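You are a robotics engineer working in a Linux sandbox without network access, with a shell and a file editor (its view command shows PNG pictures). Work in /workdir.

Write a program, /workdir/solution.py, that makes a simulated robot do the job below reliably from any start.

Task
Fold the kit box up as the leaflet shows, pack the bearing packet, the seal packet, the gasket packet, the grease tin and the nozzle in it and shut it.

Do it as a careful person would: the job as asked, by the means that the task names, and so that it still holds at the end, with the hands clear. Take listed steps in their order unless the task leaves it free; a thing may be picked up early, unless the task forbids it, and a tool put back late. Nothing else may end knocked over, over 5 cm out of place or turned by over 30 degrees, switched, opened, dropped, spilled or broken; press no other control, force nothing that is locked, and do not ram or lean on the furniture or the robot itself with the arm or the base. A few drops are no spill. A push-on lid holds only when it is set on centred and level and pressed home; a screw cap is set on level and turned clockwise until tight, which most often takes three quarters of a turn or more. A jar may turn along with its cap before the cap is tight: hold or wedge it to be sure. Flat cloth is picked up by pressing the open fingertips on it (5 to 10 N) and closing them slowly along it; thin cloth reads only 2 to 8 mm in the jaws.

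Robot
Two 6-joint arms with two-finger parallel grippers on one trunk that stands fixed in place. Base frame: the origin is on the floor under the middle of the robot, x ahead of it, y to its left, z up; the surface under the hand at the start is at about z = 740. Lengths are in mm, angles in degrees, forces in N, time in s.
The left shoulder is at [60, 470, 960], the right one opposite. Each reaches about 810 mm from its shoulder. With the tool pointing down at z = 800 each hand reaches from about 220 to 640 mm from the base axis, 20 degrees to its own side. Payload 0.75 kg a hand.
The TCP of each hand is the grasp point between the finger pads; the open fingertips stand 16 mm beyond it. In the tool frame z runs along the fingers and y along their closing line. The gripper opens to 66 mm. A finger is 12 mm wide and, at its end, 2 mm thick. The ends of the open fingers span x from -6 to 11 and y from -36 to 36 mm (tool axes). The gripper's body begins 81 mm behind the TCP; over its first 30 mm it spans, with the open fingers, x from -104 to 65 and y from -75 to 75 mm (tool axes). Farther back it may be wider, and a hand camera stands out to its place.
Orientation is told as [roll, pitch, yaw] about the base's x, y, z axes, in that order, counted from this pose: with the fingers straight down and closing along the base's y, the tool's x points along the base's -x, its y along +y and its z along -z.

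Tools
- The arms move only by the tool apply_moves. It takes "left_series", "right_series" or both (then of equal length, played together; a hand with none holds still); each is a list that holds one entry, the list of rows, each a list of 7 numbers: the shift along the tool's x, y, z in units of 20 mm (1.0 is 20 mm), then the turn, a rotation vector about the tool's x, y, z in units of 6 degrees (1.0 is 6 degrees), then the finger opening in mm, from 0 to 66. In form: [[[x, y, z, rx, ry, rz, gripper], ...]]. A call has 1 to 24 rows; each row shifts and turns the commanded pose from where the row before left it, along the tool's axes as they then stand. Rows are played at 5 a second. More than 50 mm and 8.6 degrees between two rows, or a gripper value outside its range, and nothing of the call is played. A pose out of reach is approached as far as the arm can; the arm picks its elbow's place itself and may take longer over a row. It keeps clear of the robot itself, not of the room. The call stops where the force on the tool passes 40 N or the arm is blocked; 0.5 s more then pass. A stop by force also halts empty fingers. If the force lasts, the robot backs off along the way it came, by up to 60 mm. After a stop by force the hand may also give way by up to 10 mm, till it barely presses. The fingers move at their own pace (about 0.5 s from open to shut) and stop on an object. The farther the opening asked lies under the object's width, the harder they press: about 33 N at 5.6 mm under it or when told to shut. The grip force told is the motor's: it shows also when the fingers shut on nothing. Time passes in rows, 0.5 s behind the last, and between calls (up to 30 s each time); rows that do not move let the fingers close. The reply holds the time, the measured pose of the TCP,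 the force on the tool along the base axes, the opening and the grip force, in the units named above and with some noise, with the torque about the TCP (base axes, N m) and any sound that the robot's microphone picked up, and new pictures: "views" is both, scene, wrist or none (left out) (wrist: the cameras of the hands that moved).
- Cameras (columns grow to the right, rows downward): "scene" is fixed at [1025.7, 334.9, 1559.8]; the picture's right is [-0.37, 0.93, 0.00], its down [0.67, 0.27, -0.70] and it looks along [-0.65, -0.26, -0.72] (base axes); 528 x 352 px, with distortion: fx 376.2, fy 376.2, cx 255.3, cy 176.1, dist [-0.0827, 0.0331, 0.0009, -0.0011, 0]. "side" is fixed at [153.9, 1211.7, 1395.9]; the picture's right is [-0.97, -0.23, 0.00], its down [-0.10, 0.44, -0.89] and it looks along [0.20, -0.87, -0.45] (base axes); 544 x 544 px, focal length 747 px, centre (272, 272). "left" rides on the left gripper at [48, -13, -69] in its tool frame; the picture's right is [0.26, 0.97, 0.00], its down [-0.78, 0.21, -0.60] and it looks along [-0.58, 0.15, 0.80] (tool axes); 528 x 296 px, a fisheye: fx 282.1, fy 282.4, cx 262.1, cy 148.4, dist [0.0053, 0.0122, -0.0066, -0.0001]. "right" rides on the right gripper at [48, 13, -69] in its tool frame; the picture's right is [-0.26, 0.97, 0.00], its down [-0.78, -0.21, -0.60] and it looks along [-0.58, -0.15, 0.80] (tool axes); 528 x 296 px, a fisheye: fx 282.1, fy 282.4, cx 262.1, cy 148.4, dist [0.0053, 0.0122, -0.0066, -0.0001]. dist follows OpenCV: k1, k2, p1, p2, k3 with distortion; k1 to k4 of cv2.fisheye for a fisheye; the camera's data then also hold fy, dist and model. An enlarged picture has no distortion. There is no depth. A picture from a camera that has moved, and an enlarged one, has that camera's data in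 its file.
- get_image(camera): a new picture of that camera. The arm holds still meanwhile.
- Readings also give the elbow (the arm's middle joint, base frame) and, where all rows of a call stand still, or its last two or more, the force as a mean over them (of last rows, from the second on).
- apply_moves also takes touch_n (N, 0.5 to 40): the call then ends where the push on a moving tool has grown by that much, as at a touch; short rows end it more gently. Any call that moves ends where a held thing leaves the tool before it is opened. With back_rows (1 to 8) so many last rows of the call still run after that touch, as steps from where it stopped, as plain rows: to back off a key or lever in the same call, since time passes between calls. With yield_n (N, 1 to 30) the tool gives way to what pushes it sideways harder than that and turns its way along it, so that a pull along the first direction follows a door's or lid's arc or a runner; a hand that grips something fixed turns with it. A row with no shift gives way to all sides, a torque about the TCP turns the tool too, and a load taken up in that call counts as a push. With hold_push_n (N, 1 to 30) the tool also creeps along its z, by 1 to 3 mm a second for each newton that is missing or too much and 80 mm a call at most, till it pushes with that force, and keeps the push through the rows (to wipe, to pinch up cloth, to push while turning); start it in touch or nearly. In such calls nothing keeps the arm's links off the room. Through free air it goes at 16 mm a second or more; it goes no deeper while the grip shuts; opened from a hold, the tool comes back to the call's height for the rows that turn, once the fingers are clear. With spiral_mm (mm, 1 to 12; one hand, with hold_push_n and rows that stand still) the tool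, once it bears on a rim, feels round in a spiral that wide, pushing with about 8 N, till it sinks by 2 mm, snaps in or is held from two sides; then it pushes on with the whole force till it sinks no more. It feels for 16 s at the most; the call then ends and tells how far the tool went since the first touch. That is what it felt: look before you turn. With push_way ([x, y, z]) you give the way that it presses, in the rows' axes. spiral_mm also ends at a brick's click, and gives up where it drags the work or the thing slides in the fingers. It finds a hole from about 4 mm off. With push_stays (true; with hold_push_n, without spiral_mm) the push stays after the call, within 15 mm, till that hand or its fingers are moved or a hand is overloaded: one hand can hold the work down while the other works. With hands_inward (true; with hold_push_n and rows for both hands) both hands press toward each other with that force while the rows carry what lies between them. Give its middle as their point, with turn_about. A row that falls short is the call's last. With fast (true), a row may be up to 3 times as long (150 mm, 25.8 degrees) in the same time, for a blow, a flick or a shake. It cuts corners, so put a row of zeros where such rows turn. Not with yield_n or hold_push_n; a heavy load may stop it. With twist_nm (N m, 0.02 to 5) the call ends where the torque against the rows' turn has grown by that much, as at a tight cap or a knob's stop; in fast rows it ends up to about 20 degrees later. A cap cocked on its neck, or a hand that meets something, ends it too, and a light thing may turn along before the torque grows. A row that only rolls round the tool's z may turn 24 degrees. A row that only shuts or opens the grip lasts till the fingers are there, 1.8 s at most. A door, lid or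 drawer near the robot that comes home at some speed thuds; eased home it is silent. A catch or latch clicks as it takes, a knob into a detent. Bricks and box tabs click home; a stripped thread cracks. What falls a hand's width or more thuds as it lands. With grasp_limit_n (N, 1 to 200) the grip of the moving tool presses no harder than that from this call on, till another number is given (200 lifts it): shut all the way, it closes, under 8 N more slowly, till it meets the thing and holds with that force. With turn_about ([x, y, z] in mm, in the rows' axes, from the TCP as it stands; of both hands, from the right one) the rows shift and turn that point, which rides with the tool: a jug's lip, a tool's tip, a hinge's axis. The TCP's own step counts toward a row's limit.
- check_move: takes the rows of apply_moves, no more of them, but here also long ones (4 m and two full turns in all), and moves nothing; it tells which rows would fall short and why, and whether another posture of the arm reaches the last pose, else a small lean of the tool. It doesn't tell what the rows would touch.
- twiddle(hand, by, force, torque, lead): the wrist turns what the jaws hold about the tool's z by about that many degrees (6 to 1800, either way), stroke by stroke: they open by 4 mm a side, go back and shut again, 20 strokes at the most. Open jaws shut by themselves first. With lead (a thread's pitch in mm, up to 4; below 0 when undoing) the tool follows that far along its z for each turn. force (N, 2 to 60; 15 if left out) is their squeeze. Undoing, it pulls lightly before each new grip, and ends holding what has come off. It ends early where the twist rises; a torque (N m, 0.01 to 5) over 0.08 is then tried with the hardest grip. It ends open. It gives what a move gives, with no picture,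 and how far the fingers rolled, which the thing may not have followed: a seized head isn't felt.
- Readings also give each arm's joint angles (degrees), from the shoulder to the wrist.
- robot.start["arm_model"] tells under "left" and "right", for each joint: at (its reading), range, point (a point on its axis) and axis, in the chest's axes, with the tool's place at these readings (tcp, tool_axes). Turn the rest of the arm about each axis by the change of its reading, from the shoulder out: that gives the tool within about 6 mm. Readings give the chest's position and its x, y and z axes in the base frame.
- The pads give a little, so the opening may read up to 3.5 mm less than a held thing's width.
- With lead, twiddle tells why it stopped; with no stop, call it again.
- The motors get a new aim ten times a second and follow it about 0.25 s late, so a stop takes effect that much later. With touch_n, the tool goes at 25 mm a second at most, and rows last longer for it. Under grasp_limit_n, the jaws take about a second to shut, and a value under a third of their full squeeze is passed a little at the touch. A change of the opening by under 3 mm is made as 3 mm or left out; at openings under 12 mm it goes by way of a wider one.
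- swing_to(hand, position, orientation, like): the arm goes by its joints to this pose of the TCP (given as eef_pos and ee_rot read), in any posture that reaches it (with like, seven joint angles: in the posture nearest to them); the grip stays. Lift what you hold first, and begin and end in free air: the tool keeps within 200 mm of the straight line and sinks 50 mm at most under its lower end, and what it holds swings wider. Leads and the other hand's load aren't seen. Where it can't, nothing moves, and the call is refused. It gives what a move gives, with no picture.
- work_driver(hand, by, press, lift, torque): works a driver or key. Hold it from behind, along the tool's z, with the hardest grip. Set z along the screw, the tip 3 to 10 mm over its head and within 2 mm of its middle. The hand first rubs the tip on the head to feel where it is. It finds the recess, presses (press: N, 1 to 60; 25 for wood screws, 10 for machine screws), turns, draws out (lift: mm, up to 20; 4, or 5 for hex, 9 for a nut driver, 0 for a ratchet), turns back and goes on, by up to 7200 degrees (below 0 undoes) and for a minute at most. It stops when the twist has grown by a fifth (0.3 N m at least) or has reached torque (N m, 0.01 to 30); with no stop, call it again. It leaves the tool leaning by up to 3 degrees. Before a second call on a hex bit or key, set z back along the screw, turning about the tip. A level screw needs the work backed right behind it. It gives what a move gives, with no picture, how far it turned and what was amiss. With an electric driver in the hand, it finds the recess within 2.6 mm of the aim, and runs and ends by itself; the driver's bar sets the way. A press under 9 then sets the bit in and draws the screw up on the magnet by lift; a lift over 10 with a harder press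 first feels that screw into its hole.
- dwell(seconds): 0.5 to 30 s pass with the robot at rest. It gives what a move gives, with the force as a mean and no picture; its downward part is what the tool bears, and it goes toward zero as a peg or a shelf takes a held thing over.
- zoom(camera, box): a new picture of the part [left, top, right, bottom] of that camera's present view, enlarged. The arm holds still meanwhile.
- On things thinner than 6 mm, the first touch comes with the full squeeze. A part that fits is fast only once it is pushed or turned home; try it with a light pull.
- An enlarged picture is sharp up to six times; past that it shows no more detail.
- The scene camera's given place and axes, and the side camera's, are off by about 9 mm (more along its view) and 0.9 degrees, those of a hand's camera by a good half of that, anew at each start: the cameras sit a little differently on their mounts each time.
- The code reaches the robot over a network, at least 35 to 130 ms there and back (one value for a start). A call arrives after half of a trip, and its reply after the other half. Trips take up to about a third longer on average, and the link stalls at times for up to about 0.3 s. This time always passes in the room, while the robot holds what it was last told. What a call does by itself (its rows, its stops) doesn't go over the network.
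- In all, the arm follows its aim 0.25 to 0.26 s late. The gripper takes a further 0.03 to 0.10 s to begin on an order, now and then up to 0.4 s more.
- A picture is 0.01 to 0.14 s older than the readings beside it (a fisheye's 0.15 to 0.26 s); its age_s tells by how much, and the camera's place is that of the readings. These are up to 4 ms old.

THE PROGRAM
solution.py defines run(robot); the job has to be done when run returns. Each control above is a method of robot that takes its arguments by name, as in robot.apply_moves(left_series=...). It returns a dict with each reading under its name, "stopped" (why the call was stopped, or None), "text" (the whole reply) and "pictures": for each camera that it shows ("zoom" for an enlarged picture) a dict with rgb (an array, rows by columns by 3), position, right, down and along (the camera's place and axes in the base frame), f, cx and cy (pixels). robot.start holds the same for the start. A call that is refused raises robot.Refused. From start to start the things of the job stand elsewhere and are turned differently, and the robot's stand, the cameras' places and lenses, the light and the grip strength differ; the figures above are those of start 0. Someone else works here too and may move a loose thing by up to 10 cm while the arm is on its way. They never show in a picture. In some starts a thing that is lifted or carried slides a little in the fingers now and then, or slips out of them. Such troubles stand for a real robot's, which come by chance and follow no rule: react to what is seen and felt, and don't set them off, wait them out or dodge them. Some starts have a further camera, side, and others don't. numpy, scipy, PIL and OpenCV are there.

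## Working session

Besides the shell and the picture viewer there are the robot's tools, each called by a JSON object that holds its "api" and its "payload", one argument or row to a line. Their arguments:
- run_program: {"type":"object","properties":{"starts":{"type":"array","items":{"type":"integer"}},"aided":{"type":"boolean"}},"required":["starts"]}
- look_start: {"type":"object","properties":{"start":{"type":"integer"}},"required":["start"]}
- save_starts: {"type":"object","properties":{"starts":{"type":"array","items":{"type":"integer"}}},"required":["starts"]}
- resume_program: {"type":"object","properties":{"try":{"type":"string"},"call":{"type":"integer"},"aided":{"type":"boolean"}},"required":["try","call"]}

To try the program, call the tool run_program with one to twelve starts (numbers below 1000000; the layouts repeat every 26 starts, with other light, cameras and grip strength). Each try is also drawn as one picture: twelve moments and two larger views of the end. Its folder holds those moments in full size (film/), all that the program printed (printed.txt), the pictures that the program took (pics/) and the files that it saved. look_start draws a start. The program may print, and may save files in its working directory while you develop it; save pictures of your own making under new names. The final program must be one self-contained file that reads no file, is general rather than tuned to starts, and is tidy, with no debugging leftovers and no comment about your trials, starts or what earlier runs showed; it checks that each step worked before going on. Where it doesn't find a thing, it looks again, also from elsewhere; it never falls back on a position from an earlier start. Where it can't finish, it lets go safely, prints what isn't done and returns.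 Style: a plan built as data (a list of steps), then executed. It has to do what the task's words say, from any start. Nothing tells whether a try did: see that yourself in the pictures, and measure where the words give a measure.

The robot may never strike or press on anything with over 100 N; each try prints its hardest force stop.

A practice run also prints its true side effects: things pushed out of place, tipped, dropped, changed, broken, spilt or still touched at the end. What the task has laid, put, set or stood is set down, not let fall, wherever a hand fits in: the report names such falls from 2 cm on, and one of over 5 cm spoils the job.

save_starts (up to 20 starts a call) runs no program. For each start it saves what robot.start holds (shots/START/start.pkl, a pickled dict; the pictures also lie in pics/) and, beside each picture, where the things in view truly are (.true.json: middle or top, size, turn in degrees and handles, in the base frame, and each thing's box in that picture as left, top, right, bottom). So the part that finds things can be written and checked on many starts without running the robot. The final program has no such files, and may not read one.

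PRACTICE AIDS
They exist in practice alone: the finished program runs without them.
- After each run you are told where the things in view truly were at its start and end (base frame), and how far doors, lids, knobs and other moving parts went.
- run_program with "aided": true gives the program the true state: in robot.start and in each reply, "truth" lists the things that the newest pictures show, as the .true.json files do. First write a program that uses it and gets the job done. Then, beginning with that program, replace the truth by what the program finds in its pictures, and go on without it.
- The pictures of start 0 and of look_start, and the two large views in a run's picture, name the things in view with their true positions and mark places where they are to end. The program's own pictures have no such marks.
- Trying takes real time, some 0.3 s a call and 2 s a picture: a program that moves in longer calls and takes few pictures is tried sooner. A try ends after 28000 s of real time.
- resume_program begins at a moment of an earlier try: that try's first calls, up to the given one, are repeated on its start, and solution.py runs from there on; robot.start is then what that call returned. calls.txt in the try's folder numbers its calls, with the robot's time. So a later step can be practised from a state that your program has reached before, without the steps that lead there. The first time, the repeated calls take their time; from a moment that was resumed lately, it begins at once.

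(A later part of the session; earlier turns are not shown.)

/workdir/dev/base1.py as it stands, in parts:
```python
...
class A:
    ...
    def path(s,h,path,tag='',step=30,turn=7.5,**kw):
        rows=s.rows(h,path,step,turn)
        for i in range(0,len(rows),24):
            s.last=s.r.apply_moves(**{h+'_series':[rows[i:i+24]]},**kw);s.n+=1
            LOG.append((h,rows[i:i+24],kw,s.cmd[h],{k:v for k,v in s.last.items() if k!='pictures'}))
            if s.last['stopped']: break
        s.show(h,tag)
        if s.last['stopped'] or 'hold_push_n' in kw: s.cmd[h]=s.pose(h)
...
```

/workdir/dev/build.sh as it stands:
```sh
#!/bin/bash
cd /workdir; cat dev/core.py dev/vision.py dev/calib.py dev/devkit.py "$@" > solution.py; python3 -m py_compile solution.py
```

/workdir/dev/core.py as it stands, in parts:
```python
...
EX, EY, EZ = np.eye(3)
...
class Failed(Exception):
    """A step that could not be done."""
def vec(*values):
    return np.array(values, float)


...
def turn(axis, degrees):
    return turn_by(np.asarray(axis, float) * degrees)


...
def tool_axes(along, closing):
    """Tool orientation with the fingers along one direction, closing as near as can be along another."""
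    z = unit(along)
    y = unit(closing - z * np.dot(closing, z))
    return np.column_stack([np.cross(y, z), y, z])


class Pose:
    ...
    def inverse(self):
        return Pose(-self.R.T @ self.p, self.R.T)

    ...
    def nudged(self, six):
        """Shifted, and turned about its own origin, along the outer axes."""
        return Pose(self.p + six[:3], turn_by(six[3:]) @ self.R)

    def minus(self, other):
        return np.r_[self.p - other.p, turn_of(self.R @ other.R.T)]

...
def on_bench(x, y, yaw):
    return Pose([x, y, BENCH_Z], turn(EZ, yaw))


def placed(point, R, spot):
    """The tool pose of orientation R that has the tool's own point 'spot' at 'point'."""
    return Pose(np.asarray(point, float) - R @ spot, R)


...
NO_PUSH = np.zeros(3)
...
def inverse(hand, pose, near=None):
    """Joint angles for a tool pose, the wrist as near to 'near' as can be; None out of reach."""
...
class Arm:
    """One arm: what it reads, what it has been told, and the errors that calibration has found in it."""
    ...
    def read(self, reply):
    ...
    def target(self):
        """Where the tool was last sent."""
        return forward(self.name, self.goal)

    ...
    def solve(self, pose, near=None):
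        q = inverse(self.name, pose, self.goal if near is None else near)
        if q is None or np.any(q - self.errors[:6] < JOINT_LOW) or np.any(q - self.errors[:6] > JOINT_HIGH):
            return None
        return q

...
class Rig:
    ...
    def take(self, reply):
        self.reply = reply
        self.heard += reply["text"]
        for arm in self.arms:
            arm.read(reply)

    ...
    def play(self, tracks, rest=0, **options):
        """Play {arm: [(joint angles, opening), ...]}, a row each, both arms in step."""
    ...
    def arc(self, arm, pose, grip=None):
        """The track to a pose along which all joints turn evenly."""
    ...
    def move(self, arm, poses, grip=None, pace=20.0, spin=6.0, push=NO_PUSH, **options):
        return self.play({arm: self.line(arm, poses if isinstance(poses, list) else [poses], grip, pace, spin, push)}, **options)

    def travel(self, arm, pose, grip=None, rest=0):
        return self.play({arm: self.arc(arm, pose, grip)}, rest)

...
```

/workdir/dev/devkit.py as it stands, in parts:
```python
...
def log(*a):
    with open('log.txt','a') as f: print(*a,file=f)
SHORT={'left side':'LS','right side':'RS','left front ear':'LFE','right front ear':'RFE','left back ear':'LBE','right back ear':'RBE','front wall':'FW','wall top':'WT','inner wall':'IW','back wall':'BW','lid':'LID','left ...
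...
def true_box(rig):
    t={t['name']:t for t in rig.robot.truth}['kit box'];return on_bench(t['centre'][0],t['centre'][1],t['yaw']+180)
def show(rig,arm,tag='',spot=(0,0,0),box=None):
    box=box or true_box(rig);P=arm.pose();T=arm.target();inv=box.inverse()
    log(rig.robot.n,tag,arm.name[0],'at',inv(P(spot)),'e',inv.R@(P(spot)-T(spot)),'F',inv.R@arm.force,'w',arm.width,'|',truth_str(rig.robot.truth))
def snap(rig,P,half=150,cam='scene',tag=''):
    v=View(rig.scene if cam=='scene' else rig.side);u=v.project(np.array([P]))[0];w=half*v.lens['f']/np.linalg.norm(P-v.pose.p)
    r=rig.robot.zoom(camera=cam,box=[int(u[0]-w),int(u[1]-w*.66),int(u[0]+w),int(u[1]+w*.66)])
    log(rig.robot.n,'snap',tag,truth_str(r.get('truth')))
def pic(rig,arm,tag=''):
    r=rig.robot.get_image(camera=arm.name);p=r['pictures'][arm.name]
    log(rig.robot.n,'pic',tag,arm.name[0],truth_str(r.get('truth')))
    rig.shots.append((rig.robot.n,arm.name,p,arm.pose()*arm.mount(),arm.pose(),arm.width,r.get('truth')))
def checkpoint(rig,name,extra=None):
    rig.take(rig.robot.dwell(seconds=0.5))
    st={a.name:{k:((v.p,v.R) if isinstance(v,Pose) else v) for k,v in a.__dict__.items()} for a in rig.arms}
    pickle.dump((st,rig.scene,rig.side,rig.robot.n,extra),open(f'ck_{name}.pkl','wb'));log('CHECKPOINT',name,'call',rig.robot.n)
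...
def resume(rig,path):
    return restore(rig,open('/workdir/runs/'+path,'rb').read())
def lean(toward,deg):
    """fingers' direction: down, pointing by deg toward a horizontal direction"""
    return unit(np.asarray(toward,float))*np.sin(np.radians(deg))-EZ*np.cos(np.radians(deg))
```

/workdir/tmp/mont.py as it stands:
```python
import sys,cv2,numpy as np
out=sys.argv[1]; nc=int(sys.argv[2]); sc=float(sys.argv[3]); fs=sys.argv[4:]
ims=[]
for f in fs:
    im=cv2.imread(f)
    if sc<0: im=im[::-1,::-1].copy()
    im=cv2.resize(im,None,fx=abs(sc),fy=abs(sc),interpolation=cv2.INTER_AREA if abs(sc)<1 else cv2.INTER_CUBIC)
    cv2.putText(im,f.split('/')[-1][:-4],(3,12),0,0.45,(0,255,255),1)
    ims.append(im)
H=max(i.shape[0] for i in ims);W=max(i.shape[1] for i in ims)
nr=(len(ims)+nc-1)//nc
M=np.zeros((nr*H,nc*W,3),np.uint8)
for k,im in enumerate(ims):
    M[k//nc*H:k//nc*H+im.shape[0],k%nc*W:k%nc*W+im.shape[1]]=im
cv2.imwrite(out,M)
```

```bash
cd /workdir; d=$(ls -d runs/*|tail -1); cat $d/log.txt; ls $d/pics/*.png | xargs -n1 basename | tr '\n' ' '
```

```text
33 touch r at [ 42.9 -16.2   7.7] e [-2.1  3.8  4.2] F [-3.7 -4.9  2.5] w 0.0 | box[395, 81, 741] y2 t0
34 f r at [ 40.3 -17.9   3.2] e [-4.7  2.1 -0.3] F [10.   8.6 17.7] w 0.0 | box[394, 81, 741] y2 t0
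35 z10 l at [-140.4   40.9    8.1] e [-1.4  0.9 -1.9] F [ 1.1 -1.3  2.7] w 65.9 | box[394, 80, 741] y2 t0
36 z4 l at [-140.    41.     2.2] e [-1.   1.  -1.8] F [ 1.7 -0.5  2.6] w 65.9 | box[394, 80, 741] y2 t0
37 z2 l at [-140.1   41.     1.7] e [-1.1  1.  -0.3] F [-0.3  1.9  8.6] w 65.9 | box[394, 80, 741] y2 t0
38 x l at [-134.    41.5    1.2] e [-1.   1.5 -0.8] F [-8.3  5.   6.6] w 65.9 | box[394, 80, 741] y2 t0
39 pic  l box[394, 80, 741] y2 t0
40 a5 l at [-134.    42.     1.3] e [-1.2  2.  -3.8] F [-6.5  0.3 -5. ] w 65.9 | box[394, 80, 741] y2 t0 RS=1
41 pic  l box[394, 80, 741] y2 t0 RS=1
42 a10 l at [-133.9   42.     5.4] e [-1.6  2.  -3.7] F [-6.  -0.4 -6.6] w 65.9 | box[394, 80, 741] y2 t0 RS=6
43 pic  l box[394, 80, 741] y2 t0 RS=6
44 a15 l at [-120.3   43.3   13.8] e [11.1  3.3  0.8] F [-1.2  0.7 -3.7] w 65.9 | box[394, 80, 741] y2 t0
45 pic  l box[394, 80, 741] y2 t0
46 a20 l at [-119.2   42.    17.8] e [11.   2.   0.9] F [-0.1 -0.4 -3.6] w 65.9 | box[394, 80, 741] y2 t0
47 pic  l box[394, 80, 741] y2 t0
48 a30 l at [-117.3   42.7   24.1] e [ 9.5  2.7 -0.1] F [-0.  -0.9 -3.5] w 65.9 | box[394, 80, 741] y2 t0
49 pic  l box[394, 80, 741] y2 t0
50 a45 l at [-110.1   43.9   32.8] e [ 9.3  3.9 -1.1] F [-0.6  0.5 -4.3] w 65.9 | box[394, 80, 741] y2 t0
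51 pic  l box[394, 80, 741] y2 t0
52 a60 l at [-105.9   40.5   34.1] e [ 1.6  0.5 -1.4] F [-3.4  3.1  2.2] w 65.9 | box[394, 80, 741] y2 t0
53 pic  l box[394, 80, 741] y2 t0
54 a75 l at [-96.5  40.4  38.3] e [ 0.9  0.4 -1.3] F [-3.2  3.2  0.3] w 65.9 | box[394, 80, 741] y1 t0
55 pic  l box[394, 80, 741] y1 t0
56 a90 l at [-85.4  41.   37.9] e [ 1.1  1.  -0.9] F [-2.9  3.2  1.3] w 65.9 | box[394, 80, 741] y1 t0
57 pic  l box[394, 80, 741] y1 t0
58 snap  box[394, 80, 741] y1 t0
60 pic  l box[394, 80, 741] y1 t0
61 snap  box[394, 80, 741] y1 t0
63 snap  box[393, 80, 741] y1 t0
64 x-75 l at [-72.4  40.7  26.7] e [ 2.6  0.7 -1.3] F [-3.   2.9  1.8] w 65.9 | box[393, 80, 741] y1 t0
65 pic  l box[393, 80, 741] y1 t0
67 pic  l box[393, 80, 741] y1 t0
69 snap  box[393, 80, 741] y1 t0
70 x-65 l at [-61.3  41.1  28.4] e [3.7 1.1 0.4] F [-3.8  2.8  1.4] w 65.9 | box[393, 80, 741] y1 t0
71 pic  l box[393, 80, 741] y1 t0
73 pic  l box[393, 80, 741] y1 t0
75 snap  box[393, 80, 741] y1 t0
76 x-55 l at [-53.1  40.7  28.5] e [1.9 0.7 0.5] F [-4.6  4.6  1.8] w 65.9 | box[393, 80, 741] y1 t0
77 pic  l box[393, 80, 741] y1 t0
79 pic  l box[392, 80, 741] y1 t0
81 snap  box[392, 80, 741] y1 t0
052_left.png 054_left.png 057_left.png 059_left.png 061_left.png 063_left.png 066_left.png 068_left.png 070_left.png 073_left.png 074_zoom.png 076_left.png 077_zoom.png 080_zoom.png 082_left.png 085_left.png 088_zoom.png 090_left.png 092_left.png 095_zoom.png 097_left.png 099_left.png 102_zoom.png 
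```

```bash
cd /workdir; cat >> dev/devkit.py <<'E'
def ramp(rig,goals,n=3,rest=1,**kw):
    """goals {arm:(pose,grip,push)} reached together in n rows"""
    tracks={}
    for arm,(pose,grip,push) in goals.items():
        here,q=arm.target(),arm.goal;step=(pose or here).minus(here);tr=[]
        for i in range(1,n+1):
            q=arm.solve(here.nudged(step*i/n),q)
            if q is None: raise Failed('reach')
            tr.append((q,float(arm.grip+(grip-arm.grip)*i/n),arm.push+(push-arm.push)*i/n))
        tracks[arm]=tr
    return rig.play(tracks,rest,**kw)
def angle(rig,short):
    for t in rig.robot.truth:
        if 'now' in t and SHORT[t['name'][8:]]==short: return t['now']
def moved(rig,box0,true0):
    """calibrated box frame after the true box moved"""
    return box0*true0.inverse()*true_box(rig)
E
cat > tmp/e.py <<'E'
def experiment(rig):
    place=resume(rig,'009_start0/ck_cal.pkl');box=box0=on_bench(*place);t0=true_box(rig)
    L,R=rig.left,rig.right
    X=box.R[:,0]
    Rr=box.R@tool_axes(lean(vec(0.4,1,0),30),vec(-1,0.4,0))
    tipc=vec(8,0,16)
    hp=lambda z:placed(box(vec(30,0,z)),Rr,tipc)
    sp=vec(3.3,-33,16)
    lp=lambda x,z:placed(box(vec(x,30,z)),Rl,sp)
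    first=True
    for tilt,N in ((-3,10),(-15,10),(-3,15)):
        log('=== tilt',tilt,'N',N)
        Rl=box.R@turn(EY,tilt)@tool_axes(-EZ,EX)
        if first:
            rig.play({R:rig.arc(R,hp(40),0),L:rig.arc(L,lp(-139,40),66)},rest=1)
            rig.move(R,[hp(10),hp(3.5)],pace=8,rest=1)
            rig.move(R,hp(3.5),push=-22*EZ,rest=1);show(rig,R,f'f',tipc,box)
        first=False
        box=moved(rig,box0,t0)
        rig.move(L,[lp(-139,30),lp(-138,8),lp(-138,1.5)],rest=1);show(rig,L,f'z',sp,box)
        ramp(rig,{L:(lp(-133,1.5),66,N*X),R:(None,0,-22*EZ-0.7*N*X)},6);show(rig,L,f'x',sp,box)
        for a in (4,8,12,16,20,25,30,40,50):
            r=46.5
            s,c=np.sin(np.radians(a)),np.cos(np.radians(a))
            ramp(rig,{L:(lp(-86.5-r*c,1+r*s),66,(X*c-EZ*s)*N+(X*s+EZ*c)*min(3,a/3))},2)
            r=rig.robot.get_image(camera='left');show(rig,L,f'a{a}',sp,box)
            if a>6 and angle(rig,'RS')<1.5: break
        ramp(rig,{L:(None,66,NO_PUSH),R:(None,0,-22*EZ)},4)
        rig.move(L,lp(-145,30),rest=1);pic(rig,L)
        if angle(rig,'RS')>8: break
    snap(rig,box(vec(-100,0,0)))
    checkpoint(rig,'a',(box.p,box.R))
E
dev/build.sh tmp/e.py
```

```text
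(no output)
```

{"api": "resume_program", "payload": {
  "try": "009_start0",
  "call": 31,
  "aided": true
}}

```text
start 0: the program ran to its end; ended at 97 s after 32 calls; force stops 0; side effects: kit box is still touched; picture: runs/013_start0/film.png
truly, at the start (base frame, mm): kit box middle [395.0, 81.0, 741.0], turned -178.0 degrees; bearing packet middle [542.0, 337.0, 754.0], turned 144.0 degrees; kit box inside top [395.0, 80.0, 743.0], turned -178.0 degrees; seal packet middle [380.0, 363.0, 753.0], turned 2.0 degrees; gasket packet middle [480.0, 474.0, 749.0], turned 61.0 degrees; grease tin middle [295.0, -305.0, 751.0], turned -36.0 degrees; nozzle middle [463.0, -413.0, 755.0], turned -95.0 degrees; kit box back wall middle [398.0, -24.0, 741.0], turned to -0.0 degrees (shut 90.0, open 0.0); kit box right back ear middle [288.0, -26.0, 741.0], turned to 0.0 degrees (shut 90.0, open 0.0); kit box lid middle [401.0, -124.0, 741.0], turned to 0.0 degrees (shut 90.0, open 0.0); kit box right lid wing middle [301.0, -130.0, 741.0], turned to 0.0 degrees (shut 90.0, open 0.0); kit box inner wall middle [391.0, 240.0, 741.0], turned to 0.0 degrees (shut 90.0, open 0.0); kit box right side middle [285.0, 78.0, 741.0], turned to 0.0 degrees (shut 90.0, open 0.0); kit box wall top middle [392.0, 213.0, 741.0], turned to -0.0 degrees (shut 90.0, open 0.0); kit box left back ear middle [508.0, -20.0, 741.0], turned to 0.0 degrees (shut 90.0, open 0.0); kit box front wall middle [392.0, 187.0, 741.0], turned to -0.0 degrees (shut 90.0, open 0.0)
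truly, at the end (base frame, mm): kit box middle [393.0, 78.0, 741.0], turned -178.0 degrees; bearing packet middle [542.0, 337.0, 754.0], turned 144.0 degrees; kit box inside top [393.0, 77.0, 743.0], turned -178.0 degrees; seal packet middle [380.0, 363.0, 753.0], turned 2.0 degrees; gasket packet middle [480.0, 474.0, 749.0], turned 61.0 degrees; grease tin middle [295.0, -305.0, 751.0], turned -36.0 degrees; nozzle middle [463.0, -413.0, 755.0], turned -95.0 degrees; kit box right side middle [283.0, 75.0, 742.0], turned to 0.0 degrees (shut 90.0, open 0.0); kit box left side middle [503.0, 82.0, 742.0], turned to 0.0 degrees (shut 90.0, open 0.0); kit box right front ear middle [280.0, 183.0, 742.0], turned to 0.0 degrees (shut 90.0, open 0.0); kit box back wall middle [396.0, -27.0, 741.0], turned to 0.0 degrees (shut 90.0, open 0.0); kit box front wall middle [390.0, 184.0, 742.0], turned to 0.0 degrees (shut 90.0, open 0.0); kit box left back ear middle [506.0, -23.0, 742.0], turned to 0.0 degrees (shut 90.0, open 0.0); kit box right back ear middle [286.0, -29.0, 742.0], turned to 0.0 degrees (shut 90.0, open 0.0); kit box left front ear middle [500.0, 189.0, 742.0], turned to 0.0 degrees (shut 90.0, open 0.0); kit box wall top middle [389.0, 211.0, 742.0], turned to -0.0 degrees (shut 90.0, open 0.0)
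truly, parts that move: kit box back wall turns from 90 (shut) to 0 (open) degrees: -0 at the start, -0 to -0 on the way, 0 at the end; kit box right back ear turns from 90 (shut) to 0 (open) degrees: 0 at the start, 0 to 0 on the way, 0 at the end; kit box lid turns from 90 (shut) to 0 (open) degrees: 0 at the start, 0 to 0 on the way, 0 at the end; kit box right lid wing turns from 90 (shut) to 0 (open) degrees: 0 at the start, 0 to 0 on the way, 0 at the end; kit box inner wall turns from 90 (shut) to 0 (open) degrees: 0 at the start, 0 to 0 on the way, 0 at the end; kit box right side turns from 90 (shut) to 0 (open) degrees: 0 at the start, 0 to 0 on the way, 0 at the end; kit box wall top turns from 90 (shut) to 0 (open) degrees: -0 at the start, -0 to -0 on the way, -0 at the end; kit box left back ear turns from 90 (shut) to 0 (open) degrees: 0 at the start, 0 to 0 on the way, 0 at the end
```

```bash
cd /workdir; d=$(ls -d runs/*|tail -1); cat $d/log.txt; ls $d/pics/*.png | xargs -n1 basename | tr '\n' ' '
```

```text
=== tilt -3 N 10
34 f r at [31.5 -1.5  3.1] e [ 1.5 -1.5 -0.4] F [ 3.6  2.3 19.6] w 0.0 | box[394, 81, 741] y2 t0
35 z l at [-137.6   31.     1.1] e [ 0.4  1.  -0.4] F [-0.9  0.   6.6] w 65.9 | box[394, 80, 741] y2 t0
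   !! 36  right hand out of reach, approached as far as the arm can: row 4 (row 4: the arm would meet the other arm; short by 8.0 mm and 1.0 degrees)
36 x l at [-133.8   31.9    0.3] e [-0.8  1.9 -1.2] F [-13.9   7.2   4.9] w 65.9 | box[394, 80, 741] y2 t0
   !! 37  left hand out of reach, approached as far as the arm can: row 1 (row 1: the arm would meet the other arm; short by 15.0 mm and 2.0 degrees)
38 a4 l at [-134.    32.2   -0.6] e [-1.1  2.2 -4.8] F [-13.5   7.6   5.1] w 65.9 | box[394, 80, 741] y2 t0
40 a8 l at [-134.    32.2   -0.6] e [-1.5  2.2 -8.1] F [-14.7   7.    3.6] w 65.9 | box[394, 80, 741] y2 t0
43 pic  l box[394, 80, 741] y2 t0
=== tilt -15 N 10
   !! 44  left hand out of reach, approached as far as the arm can: row 3 (row 3: the arm would meet the robot's body; short by 24.0 mm and 2.0 degrees)
44 z l at [-156.7   31.4   12.4] e [-18.7   1.4  10.9] F [ 3.1 -6.3 -2. ] w 65.9 | box[394, 80, 741] y2 t0
45 x l at [-118.4   38.2   19. ] e [14.6  8.2 17.5] F [-2.5  3.4 -0.7] w 65.9 | box[393, 80, 741] y2 t0
47 a4 l at [-116.2   35.6   28.6] e [16.6  5.6 24.4] F [ 0.4 -0.3 -2.9] w 65.9 | box[393, 80, 741] y2 t0
49 a8 l at [-115.    34.7   32.2] e [17.5  4.7 24.7] F [-0.8 -0.1 -3.5] w 65.9 | box[393, 79, 741] y2 t0
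52 pic  l box[393, 79, 741] y2 t0
=== tilt -3 N 15
53 z l at [-158.1   27.    20.7] e [-20.1  -3.   19.2] F [-0.4  0.2  1.1] w 65.9 | box[393, 79, 741] y2 t0
   !! 54  left hand out of reach, approached as far as the arm can: row 5 (row 5: the arm would meet the other arm; short by 8.0 mm and 1.0 degrees) right hand out of reach, approached as far as the arm can: row 5 (row 5: the arm would meet the other arm; short by 12.0 mm and 1.0 degrees)
54 x l at [-136.7   29.8   22.5] e [-3.7 -0.2 21. ] F [-15.8   8.5   5.7] w 64.0 | box[393, 79, 741] y2 t0
   !! 55  left hand out of reach, approached as far as the arm can: row 1 (row 1: the arm would meet the other arm; short by 15.0 mm and 2.0 degrees)
56 a4 l at [-136.8   30.    21.7] e [-3.9 -0.  17.5] F [-15.4   8.6   5.3] w 64.0 | box[393, 79, 741] y2 t0
58 a8 l at [-136.7   29.9   21.8] e [-4.2 -0.1 14.3] F [-14.7   6.3   5.1] w 64.0 | box[393, 79, 741] y2 t0
   !! 60  left hand out of reach, approached as far as the arm can: row 1 (row 1: the arm would meet the robot's body; short by 8.0 mm and 1.0 degrees)
61 pic  l box[393, 78, 741] y2 t0
62 snap  box[393, 78, 741] y2 t0
CHECKPOINT a call 63
051_left.png 053_left.png 057_left.png 062_left.png 064_left.png 067_left.png 072_left.png 074_left.png 078_left.png 079_zoom.png 
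```

```bash
cd /workdir
cat > tmp/e.py <<'E'
def experiment(rig):
    place=resume(rig,'009_start0/ck_cal.pkl');box=box0=on_bench(*place);t0=true_box(rig)
    L,R=rig.left,rig.right
    X=box.R[:,0]
    def lp(x,z,roll,w):
        return placed(box(vec(x,0,z)),box.R@turn(EY,roll)@tool_axes(-EZ,EX),vec(3.3,w/2,16))
    w=62;xa=-77
    A=lambda:vec(3.3,L.width/2,16)
    rig.travel(L,lp(xa,40,-3,w),w,rest=1)
    rig.move(L,[lp(xa,10,-3,w),lp(xa,3,-3,w)],pace=8,rest=1);show(rig,L,'touch',A(),box)
    rig.move(L,lp(xa,3,-3,w),push=-15*EZ,rest=1);show(rig,L,'f',A(),box)
    pic(rig,L)
    rig.move(L,lp(xa,3,-3,56),0,push=-15*EZ,rest=5,grasp_limit_n=10);show(rig,L,'sq',A(),box);log(rig.reply['left_gripper_force'])
    pic(rig,L)
    for roll in (0,3,6,10,15,20,25,30,35,40,45):
        rig.move(L,lp(xa,3,roll,L.width),0,push=-15*EZ,spin=2,rest=1)
        r=rig.robot.get_image(camera='left');show(rig,L,f'r{roll}',A(),box);log('      T',box.R.T@rig.reply['left_ft_torque']*100,rig.reply['left_gripper_force'])
        if roll>5 and angle(rig,'RS')<1.5: break
    snap(rig,box(vec(-100,0,0)))
    rig.move(L,lp(xa,3,roll,L.width),66,push=-10*EZ,rest=3);pic(rig,L)
    rig.move(L,lp(xa,30,roll,66),66,rest=3);pic(rig,L);snap(rig,box(vec(-100,0,0)))
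    rig.take(rig.robot.dwell(seconds=10));snap(rig,box(vec(-100,0,0)))
    checkpoint(rig,'a',(box.p,box.R))
E
dev/build.sh tmp/e.py
```

```text
(no output)
```

{"api": "resume_program", "payload": {
  "try": "009_start0",
  "call": 31,
  "aided": true
}}

```text
start 0: the program ran to its end; ended at 103 s after 37 calls; force stops 1, the hardest at 49 N; side effects: kit box is still touched; picture: runs/014_start0/film.png
truly, at the start (base frame, mm): kit box middle [395.0, 81.0, 741.0], turned -178.0 degrees; bearing packet middle [542.0, 337.0, 754.0], turned 144.0 degrees; kit box inside top [395.0, 80.0, 743.0], turned -178.0 degrees; seal packet middle [380.0, 363.0, 753.0], turned 2.0 degrees; gasket packet middle [480.0, 474.0, 749.0], turned 61.0 degrees; grease tin middle [295.0, -305.0, 751.0], turned -36.0 degrees; nozzle middle [463.0, -413.0, 755.0], turned -95.0 degrees; kit box back wall middle [398.0, -24.0, 741.0], turned to -0.0 degrees (shut 90.0, open 0.0); kit box right back ear middle [288.0, -26.0, 741.0], turned to 0.0 degrees (shut 90.0, open 0.0); kit box lid middle [401.0, -124.0, 741.0], turned to 0.0 degrees (shut 90.0, open 0.0); kit box right lid wing middle [301.0, -130.0, 741.0], turned to 0.0 degrees (shut 90.0, open 0.0); kit box inner wall middle [391.0, 240.0, 741.0], turned to 0.0 degrees (shut 90.0, open 0.0); kit box right side middle [285.0, 78.0, 741.0], turned to 0.0 degrees (shut 90.0, open 0.0); kit box wall top middle [392.0, 213.0, 741.0], turned to -0.0 degrees (shut 90.0, open 0.0); kit box left back ear middle [508.0, -20.0, 741.0], turned to 0.0 degrees (shut 90.0, open 0.0); kit box front wall middle [392.0, 187.0, 741.0], turned to -0.0 degrees (shut 90.0, open 0.0)
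truly, at the end (base frame, mm): kit box middle [396.0, 85.0, 782.0], turned -177.0 degrees; bearing packet middle [542.0, 337.0, 754.0], turned 144.0 degrees; kit box inside top [396.0, 83.0, 784.0], turned -177.0 degrees; seal packet middle [380.0, 363.0, 753.0], turned 2.0 degrees; gasket packet middle [480.0, 474.0, 749.0], turned 61.0 degrees; grease tin middle [295.0, -305.0, 751.0], turned -36.0 degrees; nozzle middle [463.0, -413.0, 755.0], turned -95.0 degrees; kit box right side middle [288.0, 79.0, 762.0], turned to 10.7 degrees (shut 90.0, open 0.0); kit box right back ear middle [294.0, -25.0, 761.0], turned to 0.0 degrees (shut 90.0, open 0.0); kit box right front ear middle [283.0, 187.0, 762.0], turned to 0.1 degrees (shut 90.0, open 0.0); kit box back wall middle [402.0, -20.0, 781.0], turned to -1.4 degrees (shut 90.0, open 0.0); kit box front wall middle [391.0, 190.0, 783.0], turned to 0.7 degrees (shut 90.0, open 0.0); kit box wall top middle [389.0, 217.0, 783.0], turned to 0.1 degrees (shut 90.0, open 0.0); kit box inner wall middle [388.0, 243.0, 784.0], turned to 0.0 degrees (shut 90.0, open 0.0); kit box left side middle [503.0, 91.0, 807.0], turned to 0.0 degrees (shut 90.0, open 0.0); kit box right lid wing middle [311.0, -128.0, 755.0], turned to 0.2 degrees (shut 90.0, open 0.0)
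truly, parts that move: kit box back wall turns from 90 (shut) to 0 (open) degrees: -0 at the start, -1.5 to -0 on the way, -1.4 at the end; kit box right back ear turns from 90 (shut) to 0 (open) degrees: 0 at the start, 0 to 0 on the way, 0 at the end; kit box lid turns from 90 (shut) to 0 (open) degrees: 0 at the start, 0 to 0 on the way, 0 at the end; kit box right lid wing turns from 90 (shut) to 0 (open) degrees: 0 at the start, 0 to 0.2 on the way, 0.2 at the end; kit box inner wall turns from 90 (shut) to 0 (open) degrees: 0 at the start, 0 to 0 on the way, 0 at the end; kit box right side turns from 90 (shut) to 0 (open) degrees: 0 at the start, 0 to 31.2 on the way, 10.7 at the end; kit box wall top turns from 90 (shut) to 0 (open) degrees: -0 at the start, -0 to 0.1 on the way, 0.1 at the end; kit box left back ear turns from 90 (shut) to 0 (open) degrees: 0 at the start, 0 to 0 on the way, 0 at the end
```

```bash
cd /workdir; d=$(ls -d runs/*|tail -1); cat $d/log.txt; ls $d/pics/*.png | xargs -n1 basename | tr '\n' ' '
```

```text
33 touch l at [-77.3   1.2   4.7] e [-0.3  1.2  1.7] F [-0.3  2.4  9.1] w 62.1 | box[395, 81, 741] y2 t0
34 f l at [-77.8   1.1   4.3] e [-0.7  1.1  1.3] F [ 2.7  0.2 22.1] w 61.8 | box[395, 81, 741] y2 t0
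35 pic  l box[395, 81, 741] y2 t0
36 sq l at [-82.4   1.8   2.9] e [-3.7  1.8  0. ] F [-5.9  8.3 20.1] w 52.5 | box[394, 81, 741] y2 t0
8.3
37 pic  l box[394, 81, 741] y2 t0
39 r0 l at [-82.4   1.7   3.1] e [-5.3  1.7  0.1] F [-6.4  8.8 21.3] w 52.2 | box[394, 81, 741] y2 t0 RS=4
      T [ 19.6 -60.8  12. ] 7.7
41 r3 l at [-82.1   1.6   3. ] e [-5.1  1.6 -0. ] F [-7.7  9.9 22.4] w 52.2 | box[395, 81, 741] y2 t0 RS=7
      T [ 18.6 -60.8  30. ] 9.9
43 r6 l at [-82.2   1.4   3.2] e [-5.   1.4  0.1] F [-6.5  9.5 22.2] w 51.8 | box[395, 81, 741] y2 t0 RS=10
      T [ 16.5 -62.7  27. ] 9.0
45 r10 l at [-81.9   1.1   2.9] e [-4.9  1.1 -0.1] F [-8.  11.1 23.5] w 51.8 | box[395, 80, 741] y2 t0 RS=15
      T [ 19.3 -68.8  28. ] 8.6
47 r15 l at [-81.3   0.2   3.1] e [-4.1  0.2 -0. ] F [-8.2  9.8 22.7] w 51.2 | box[396, 80, 741] y2 t0 RS=21
      T [ 23.7 -59.   27. ] 9.3
49 r20 l at [-80.9  -0.4   3.1] e [-3.7 -0.4  0. ] F [-7.5 10.3 23. ] w 50.9 | box[396, 79, 741] y2 t0 RS=26
      T [ 23.8 -55.   25. ] 7.6
51 r25 l at [-80.   -1.2   2.9] e [-2.9 -1.2 -0.1] F [-9.  10.3 23.8] w 50.6 | box[397, 78, 741] y2 t0 RS=31
      T [ 28.2 -45.2  28. ] 8.2
53 r30 l at [-82.2  -2.1   3.3] e [ 5.8 -2.1 -6. ] F [-0.9  2.3 11.5] w 25.3 | box[396, 78, 741] y2 t0 RS=11
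      T [12.1  2.5 -1. ] 0.0
55 r35 l at [-87.3  -1.3   2.8] e [ 0.1 -1.3 -7.4] F [-5.3  5.7 13.7] w 0.0 | box[392, 79, 741] y3 t0 RS=11
      T [11.3  6.6  8. ] 18.7
57 r40 l at [-83.8  -4.3   2.6] e [-6.8 -4.3 -0.4] F [-8.4  8.4 21.9] w 0.0 | box[395, 76, 741] y2 t0 RS=11
      T [25.9 23.  -4. ] 18.5
59 r45 l at [-82.6  -5.7   2.8] e [-5.6 -5.7 -0.2] F [-9.5 10.  22.9] w 0.0 | box[396, 75, 741] y2 t0 RS=11
      T [15.6 15.4 -5. ] 17.9
60 snap  box[396, 75, 741] y2 t0 RS=11
   !! 61 stopped in row 3 (left hand): the force on the tool passed its limit at 49 N (the readings are from after the stop); the commanded pose is now the measured one stops so far: 1, the hardest at 49 N stopped in row 3 (left hand): the force on the tool passed its limit at 49 N (the readings are from after the stop); the commanded pose is now the measured one
62 pic  l box[408, 69, 742] y3 t0 RS=11
   !! 63  stops so far: 1, the hardest at 49 N
64 pic  l box[397, 85, 777] y3 t10 BW=-2 RS=11
65 snap  box[397, 85, 778] y3 t11 BW=-1 RS=11
   !! 66  stops so far: 1, the hardest at 49 N
67 snap  box[396, 85, 782] y3 t13 BW=-1 RS=11
   !! 68  stops so far: 1, the hardest at 49 N
CHECKPOINT a call 68
047_left.png 049_left.png 052_left.png 054_left.png 056_left.png 058_left.png 061_left.png 063_left.png 065_left.png 068_left.png 070_left.png 072_left.png 074_left.png 075_zoom.png 078_left.png 080_left.png 081_zoom.png 084_zoom.png 
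```

```bash
cd /workdir
cat > tmp/e.py <<'E'
def experiment(rig):
    place=resume(rig,'009_start0/ck_cal.pkl');box=box0=on_bench(*place);t0=true_box(rig)
    L,R=rig.left,rig.right
    def lp(x,z,roll,w):
        return placed(box(vec(x,0,z)),box.R@turn(EY,roll)@tool_axes(-EZ,EX),vec(3.3,w/2,16))
    w=60;xa=-78;P=-18*EZ
    A=lambda:vec(3.3,L.width/2,16)
    def look(tag):
        g=rig.reply['left_gripper_force'];T=box.R.T@rig.reply['left_ft_torque']*100
        rig.robot.get_image(camera='left');show(rig,L,tag+f' g{g} T{T[1]:.0f}',A(),box)
    rig.travel(L,lp(xa,40,-3,w),w,rest=1)
    rig.move(L,[lp(xa,10,-3,w),lp(xa,3,-3,w)],pace=8,rest=1)
    rig.move(L,lp(xa,3,-3,w),push=P,rest=1)
    for top in ((10,22),(15,25,35),(10,20,30)):
        rig.move(L,lp(xa,3,-3,L.width-6),0,push=P,rest=5,grasp_limit_n=15);look('sq')
        for roll in top:
            rig.move(L,lp(xa,3,roll,L.width),0,push=P,spin=3,rest=1);look(f'r{roll}')
            if L.width<35:break
        if L.width<35:break
        w=L.width+6
        rig.move(L,lp(xa,3,roll,w),w,push=P,rest=2);look('open')
        w=min(w+6,60)
        rig.move(L,lp(xa,3,-3,w),w,push=P,rest=1);look('back')
    for w in (45,35,25,15,8):
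        if w<L.width:
            rig.move(L,lp(xa,3,0,w),w,push=P,rest=3,pace=2,grasp_limit_n=25);look(f'w{w}')
    for roll in (10,20,30):
        rig.move(L,lp(xa,3,roll,L.width),8,push=P,spin=3,rest=1);look(f'r{roll}')
    snap(rig,box(vec(-100,0,0)))
    rig.move(L,lp(xa,3,0,L.width),8,push=P,spin=3,rest=1);look(f'r0')
    rig.move(L,lp(xa,3,0,40),40,push=P,rest=2);look('open')
    rig.move(L,lp(xa+10,70,0,40),40,rest=1);look('up')
    rig.take(rig.robot.dwell(seconds=20));look('20s');snap(rig,box(vec(-100,0,0)))
    checkpoint(rig,'a',(box.p,box.R))
E
dev/build.sh tmp/e.py
```

```text
(no output)
```

{"api": "resume_program", "payload": {
  "try": "009_start0",
  "call": 31,
  "aided": true
}}

```text
start 0: the program ran to its end; ended at 113 s after 30 calls; force stops 0; side effects: none; picture: runs/015_start0/film.png
truly, at the start (base frame, mm): kit box middle [395.0, 81.0, 741.0], turned -178.0 degrees; bearing packet middle [542.0, 337.0, 754.0], turned 144.0 degrees; kit box inside top [395.0, 80.0, 743.0], turned -178.0 degrees; seal packet middle [380.0, 363.0, 753.0], turned 2.0 degrees; gasket packet middle [480.0, 474.0, 749.0], turned 61.0 degrees; grease tin middle [295.0, -305.0, 751.0], turned -36.0 degrees; nozzle middle [463.0, -413.0, 755.0], turned -95.0 degrees; kit box back wall middle [398.0, -24.0, 741.0], turned to -0.0 degrees (shut 90.0, open 0.0); kit box right back ear middle [288.0, -26.0, 741.0], turned to 0.0 degrees (shut 90.0, open 0.0); kit box lid middle [401.0, -124.0, 741.0], turned to 0.0 degrees (shut 90.0, open 0.0); kit box right lid wing middle [301.0, -130.0, 741.0], turned to 0.0 degrees (shut 90.0, open 0.0); kit box inner wall middle [391.0, 240.0, 741.0], turned to 0.0 degrees (shut 90.0, open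 0.0); kit box right side middle [285.0, 78.0, 741.0], turned to 0.0 degrees (shut 90.0, open 0.0); kit box wall top middle [392.0, 213.0, 741.0], turned to -0.0 degrees (shut 90.0, open 0.0); kit box left back ear middle [508.0, -20.0, 741.0], turned to 0.0 degrees (shut 90.0, open 0.0); kit box front wall middle [392.0, 187.0, 741.0], turned to -0.0 degrees (shut 90.0, open 0.0)
truly, at the end (base frame, mm): kit box middle [392.0, 84.0, 742.0], turned -178.0 degrees; bearing packet middle [542.0, 337.0, 754.0], turned 144.0 degrees; kit box inside top [392.0, 83.0, 743.0], turned -178.0 degrees; seal packet middle [380.0, 363.0, 753.0], turned 2.0 degrees; gasket packet middle [480.0, 474.0, 749.0], turned 61.0 degrees; grease tin middle [295.0, -305.0, 751.0], turned -36.0 degrees; nozzle middle [463.0, -413.0, 755.0], turned -95.0 degrees; kit box right side middle [282.0, 81.0, 743.0], turned to 2.9 degrees (shut 90.0, open 0.0); kit box right back ear middle [285.0, -23.0, 743.0], turned to 0.1 degrees (shut 90.0, open 0.0); kit box right front ear middle [279.0, 189.0, 743.0], turned to 0.1 degrees (shut 90.0, open 0.0); kit box back wall middle [395.0, -21.0, 742.0], turned to -0.0 degrees (shut 90.0, open 0.0); kit box front wall middle [389.0, 190.0, 742.0], turned to 0.1 degrees (shut 90.0, open 0.0); kit box wall top middle [388.0, 217.0, 742.0], turned to -0.0 degrees (shut 90.0, open 0.0); kit box inner wall middle [388.0, 243.0, 742.0], turned to -0.0 degrees (shut 90.0, open 0.0); kit box left side middle [502.0, 88.0, 742.0], turned to 0.0 degrees (shut 90.0, open 0.0); kit box right lid wing middle [298.0, -127.0, 742.0], turned to 0.1 degrees (shut 90.0, open 0.0)
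truly, parts that move: kit box back wall turns from 90 (shut) to 0 (open) degrees: -0 at the start, -0 to 0.1 on the way, -0 at the end; kit box right back ear turns from 90 (shut) to 0 (open) degrees: 0 at the start, 0 to 0.1 on the way, 0.1 at the end; kit box lid turns from 90 (shut) to 0 (open) degrees: 0 at the start, 0 to 0 on the way, 0 at the end; kit box right lid wing turns from 90 (shut) to 0 (open) degrees: 0 at the start, 0 to 0.1 on the way, 0.1 at the end; kit box inner wall turns from 90 (shut) to 0 (open) degrees: 0 at the start, 0 to 0 on the way, -0 at the end; kit box right side turns from 90 (shut) to 0 (open) degrees: 0 at the start, 0 to 15.2 on the way, 2.9 at the end; kit box wall top turns from 90 (shut) to 0 (open) degrees: -0 at the start, -0 to -0 on the way, -0 at the end; kit box left back ear turns from 90 (shut) to 0 (open) degrees: 0 at the start, 0 to 0 on the way, 0 at the end
```

```bash
cd /workdir; d=$(ls -d runs/*|tail -1); cat $d/log.txt; ls $d/pics/*.png | xargs -n1 basename | tr '\n' ' '
```

```text
36 sq g12.8 T-49 l at [-83.8   1.8   2.8] e [-4.8  1.8 -0.2] F [-5.4  7.3 22.6] w 51.8 | box[394, 81, 741] y2 t0
38 r10 g15.1 T-69 l at [-83.2   1.4   2.9] e [-4.9  1.4 -0.1] F [-8. 12. 26.] w 51.2 | box[394, 81, 741] y2 t0 RS=15
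40 r22 g0.0 T1 l at [-87.4  -1.1   3.3] e [ 7.  -1.1 -6.3] F [ 1.9  0.4 12.5] w 15.7 | box[392, 80, 741] y2 t0 RS=4
42 w15 g0.1 T16 l at [-89.3  -0.4   2.9] e [-11.2  -0.4  -0.1] F [-2.5 -1.6 15.6] w 14.7 | box[391, 80, 742] y2 t0
44 w8 g0.0 T11 l at [-91.2  -0.4   2.7] e [-12.9  -0.4  -0.3] F [-9.4  9.6 26.2] w 7.4 | box[391, 80, 742] y2 t0
46 r10 g0.0 T2 l at [-90.   -1.1   2.8] e [-11.2  -1.1  -0.4] F [-9.3  8.9 24.9] w 5.8 | box[392, 79, 741] y2 t0 RS=3
48 r20 g0.0 T7 l at [-88.1  -2.1   3. ] e [-9.8 -2.1 -0.1] F [-10.4  11.   26. ] w 5.1 | box[394, 78, 741] y2 t0 RS=3
50 r30 g0.0 T10 l at [-85.7  -3.9   3.2] e [-7.5 -3.9  0. ] F [-11.6  11.6  27.4] w 4.5 | box[396, 77, 741] y2 t0 RS=3
51 snap  box[396, 77, 741] y2 t0 RS=3
53 r0 g0.1 T17 l at [-85.   -4.    2.9] e [-8.2 -4.  -0.1] F [ 0.5 -6.4 10.4] w 7.0 | box[396, 77, 742] y2 t0 RS=1
55 open g0.0 T20 l at [-73.5   0.7   3.3] e [4.7 0.7 0.3] F [ 5.2 -6.9  9.4] w 39.7 | box[396, 80, 742] y2 t0
57 up g0.0 T6 l at [-65.3   0.7  69.9] e [ 2.6  0.7 -0.1] F [ 0.2 -1.4 -2.9] w 40.3 | box[392, 84, 742] y2 t0 RS=3
59 20s g0.0 T3 l at [-63.4  -1.4  74.5] e [ 4.4 -1.4  4.5] F [-0.7 -1.9 -1.7] w 40.3 | box[392, 84, 742] y2 t0 RS=3
60 snap  box[392, 84, 742] y2 t0 RS=3
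CHECKPOINT a call 61
048_left.png 051_left.png 053_left.png 055_left.png 058_left.png 060_left.png 063_left.png 065_left.png 066_zoom.png 068_left.png 071_left.png 073_left.png 076_left.png 077_zoom.png 
```

```bash
cd /workdir; cat > tmp/an.py <<'E'
import pickle,sys,numpy as np
sys.path.insert(0,'dev')
from core import *
np.set_printoptions(precision=2,suppress=True,linewidth=200)
st,_,_,_,place=pickle.load(open('runs/009_start0/ck_cal.pkl','rb'))
box=on_bench(*place)
for run in sys.argv[1:]:
    a=Arm('left');a.errors=st['left']['errors']
    for name,kw,r in pickle.load(open(f'runs/{run}/calls.pkl','rb')):
        if name=='apply_moves': a.read(r);last=r
        if name=='get_image':
            t={t['name']:t for t in r['truth']};al=t['kit box right side']['now']
            P=box.inverse()*a.pose();A=P(vec(3.3,a.width/2,16));B=P(vec(3.3,-a.width/2,16))
            roll=np.degrees(np.arctan2(B[2]-A[2],A[0]-B[0]))
            print(f"t{last['t']:.1f} al {al:5.1f} roll {roll:5.1f} w {a.width} A",A,'B',B,'edge mid z %.1f'%(1.5+46.7*np.sin(np.radians(al))),t['kit box']['centre'])
    print(r['truth'][0])
E
python3 tmp/an.py 014_start0 015_start0; python3 tmp/mont.py tmp/m.png 3 0.8 runs/014_start0/pics/{049,056,063,065,068}_left.png runs/015_start0/pics/051_left.png
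```

```text
t68.4 al   0.0 roll  -2.9 w 61.8 A [-78.4    1.63   3.35] B [-140.12    1.52    0.25] edge mid z 1.5 [395.0, 81.0, 741.0]
t70.3 al   0.0 roll  -2.7 w 52.5 A [-82.09   1.64   2.89] B [-134.53    2.04    0.38] edge mid z 1.5 [394.0, 81.0, 741.0]
t71.6 al   3.6 roll   0.3 w 52.2 A [-82.02   1.65   3.04] B [-134.22    2.07    3.3 ] edge mid z 4.4 [394.0, 81.0, 741.0]
t73.4 al   7.3 roll   3.6 w 52.2 A [-81.74   1.56   2.96] B [-133.84    1.9     6.27] edge mid z 7.4 [395.0, 81.0, 741.0]
t74.7 al  10.2 roll   6.2 w 51.8 A [-81.82   1.35   3.14] B [-133.31    1.72    8.76] edge mid z 9.8 [395.0, 81.0, 741.0]
t76.0 al  14.9 roll  10.4 w 51.8 A [-81.52   1.06   2.91] B [-132.47    1.39   12.24] edge mid z 13.5 [395.0, 80.0, 741.0]
t78.1 al  20.7 roll  15.5 w 51.2 A [-81.     0.16   3.06] B [-130.34    0.5    16.75] edge mid z 18.0 [396.0, 80.0, 741.0]
t79.6 al  25.9 roll  20.2 w 50.9 A [-80.53  -0.46   3.08] B [-128.3    -0.12   20.67] edge mid z 21.9 [396.0, 79.0, 741.0]
t81.1 al  31.2 roll  25.0 w 50.6 A [-79.71  -1.24   2.95] B [-125.57   -0.92   24.32] edge mid z 25.7 [397.0, 78.0, 741.0]
t83.1 al  10.7 roll  29.0 w 25.3 A [-81.85  -2.03   3.31] B [-103.97   -1.99   15.58] edge mid z 10.2 [396.0, 78.0, 741.0]
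t84.6 al  10.7 roll   0.0 w 0.0 A [-86.96  -1.21   2.86] B [-86.96  -1.21   2.86] edge mid z 10.2 [392.0, 79.0, 741.0]
t86.1 al  10.7 roll   0.0 w 0.0 A [-83.5   -4.2    2.66] B [-83.5   -4.2    2.66] edge mid z 10.2 [395.0, 76.0, 741.0]
t87.6 al  10.7 roll   0.0 w 0.0 A [-82.31  -5.48   2.89] B [-82.31  -5.48   2.89] edge mid z 10.2 [396.0, 75.0, 741.0]
t89.0 al  10.7 roll  46.5 w 57.9 A [-68.05 -13.55   3.69] B [-107.92  -12.68   45.68] edge mid z 10.2 [408.0, 69.0, 742.0]
t91.1 al  10.7 roll  45.3 w 65.9 A [-79.45   3.28  24.54] B [-125.81    2.61   71.37] edge mid z 10.2 [397.0, 85.0, 777.0]
{'name': 'kit box', 'centre': [396.0, 85.0, 782.0], 'size': [173.0, 163.0, 3.0], 'yaw': -177.0, 'tilt': 13, 'foot_top_z': [761.0, 803.0]}
t70.4 al   0.1 roll  -2.8 w 51.8 A [-83.5    1.7    2.75] B [-135.24    1.96    0.23] edge mid z 1.6 [394.0, 81.0, 741.0]
t72.3 al  15.2 roll  10.5 w 51.2 A [-82.85   1.35   2.9 ] B [-133.19    1.7    12.23] edge mid z 13.7 [394.0, 81.0, 741.0]
t74.5 al   3.5 roll  21.4 w 15.7 A [-87.11  -1.05   3.35] B [-101.74   -0.99    9.07] edge mid z 4.4 [392.0, 80.0, 741.0]
t77.2 al   0.9 roll   0.8 w 14.7 A [-89.69  -0.31   2.95] B [-104.39   -0.28    3.16] edge mid z 2.2 [391.0, 80.0, 742.0]
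t79.0 al   0.5 roll   0.9 w 7.4 A [-90.88  -0.45   2.71] B [-98.28  -0.28   2.82] edge mid z 1.9 [391.0, 80.0, 742.0]
t80.7 al   2.9 roll  11.1 w 5.8 A [-89.66  -1.11   2.75] B [-95.36  -1.     3.86] edge mid z 3.9 [392.0, 79.0, 741.0]
t82.4 al   2.9 roll  20.3 w 5.1 A [-87.77  -2.03   2.98] B [-92.56  -1.94   4.75] edge mid z 3.9 [394.0, 78.0, 741.0]
t84.1 al   2.9 roll  30.3 w 4.5 A [-85.42  -3.87   3.17] B [-89.3   -3.81   5.44] edge mid z 3.9 [396.0, 77.0, 741.0]
t87.1 al   1.0 roll   0.4 w 7.0 A [-85.35  -3.95   2.97] B [-92.35  -3.92   3.01] edge mid z 2.3 [396.0, 77.0, 742.0]
t88.4 al   0.1 roll  -0.4 w 39.7 A [-73.85   0.74   3.3 ] B [-113.54    0.61    3.03] edge mid z 1.6 [396.0, 80.0, 742.0]
t90.5 al   2.9 roll  -0.0 w 40.3 A [-64.86   0.3   70.86] B [-105.16    0.68   70.84] edge mid z 3.9 [392.0, 84.0, 742.0]
t90.5 al   2.9 roll  -0.0 w 40.3 A [-64.86   0.3   70.86] B [-105.16    0.68   70.84] edge mid z 3.9 [392.0, 84.0, 742.0]
{'name': 'kit box', 'centre': [392.0, 84.0, 742.0], 'size': [173.0, 163.0, 3.0], 'yaw': -178.0, 'tilt': 0, 'foot_top_z': [740.0, 743.0]}
```

View /workdir/tmp/m.png

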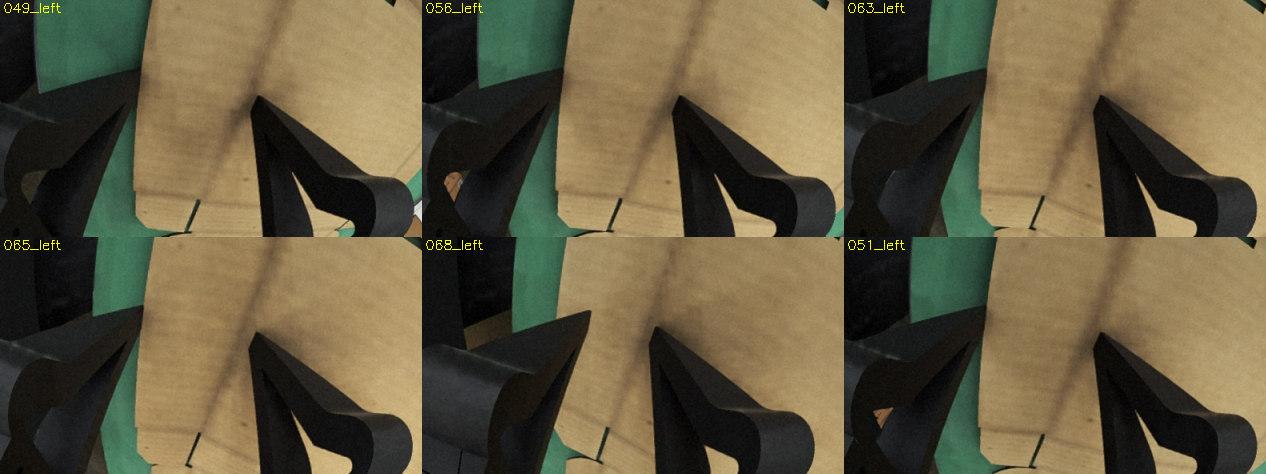

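```bash
cd /workdir; cat > tmp/e.py <<'E'
def experiment(rig):
    place=resume(rig,'009_start0/ck_cal.pkl');box=box0=on_bench(*place);t0=true_box(rig)
    L,R=rig.left,rig.right
    def lp(x,z,roll,w):
        return placed(box(vec(x,0,z)),box.R@turn(EY,roll)@tool_axes(-EZ,EX),vec(3.3,w/2,16))
    w=66;xa=-70
    A=lambda:vec(3.3,L.width/2,16)
    def st(tag):
        P=box.inverse()*L.pose();a=P(A());b=P(A()*(1,-1,1))
        log(tag,'g',rig.reply['left_gripper_force'],'w',L.width,'A',a,'B',b,'F',box.R.T@L.force,'T',(box.R.T@rig.reply['left_ft_torque'])[1].round(2))
    rig.travel(L,lp(xa,40,-2,w),w,rest=1)
    P=-8*EZ
    rig.move(L,[lp(xa,10,-2,w),lp(xa,3,-2,w)],pace=8,rest=1);st('touch')
    rig.move(L,lp(xa,3,-2,w),push=P,rest=1);st('press')
    for S in (2,4,6,8,10,12,14,16,18,20):
        rig.move(L,lp(xa,3,-2,L.width),20,push=P,rest=5,grasp_limit_n=S);st(f'S{S}')
        if L.width<54:break
    rig.move(L,lp(xa,3,-2,66),66,push=P/4,rest=2)
    for S in (3,6,9,12):
        rig.move(L,lp(xa,15,-2.5,66),66,rest=1);pic(rig,L);box=moved(rig,box0,t0)
        P=-22*EZ
        rig.move(L,lp(xa,3,-2.5,66),66,pace=6);rig.move(L,lp(xa,3,-2.5,66),66,push=P)
        rig.move(L,lp(xa,3,-2.5,63),20,push=P,rest=6,grasp_limit_n=S);st(f'== S{S}')
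        w0=L.width
        for roll in range(0,40,3):
            rig.move(L,lp(xa,3,roll,w0),20,push=P,spin=3,rest=0);st(f'r{roll}')
            if L.width<w0-7:break
        rig.move(L,lp(xa,20,roll,L.width),L.width+4)
E
dev/build.sh tmp/e.py
```

```text
(no output)
```

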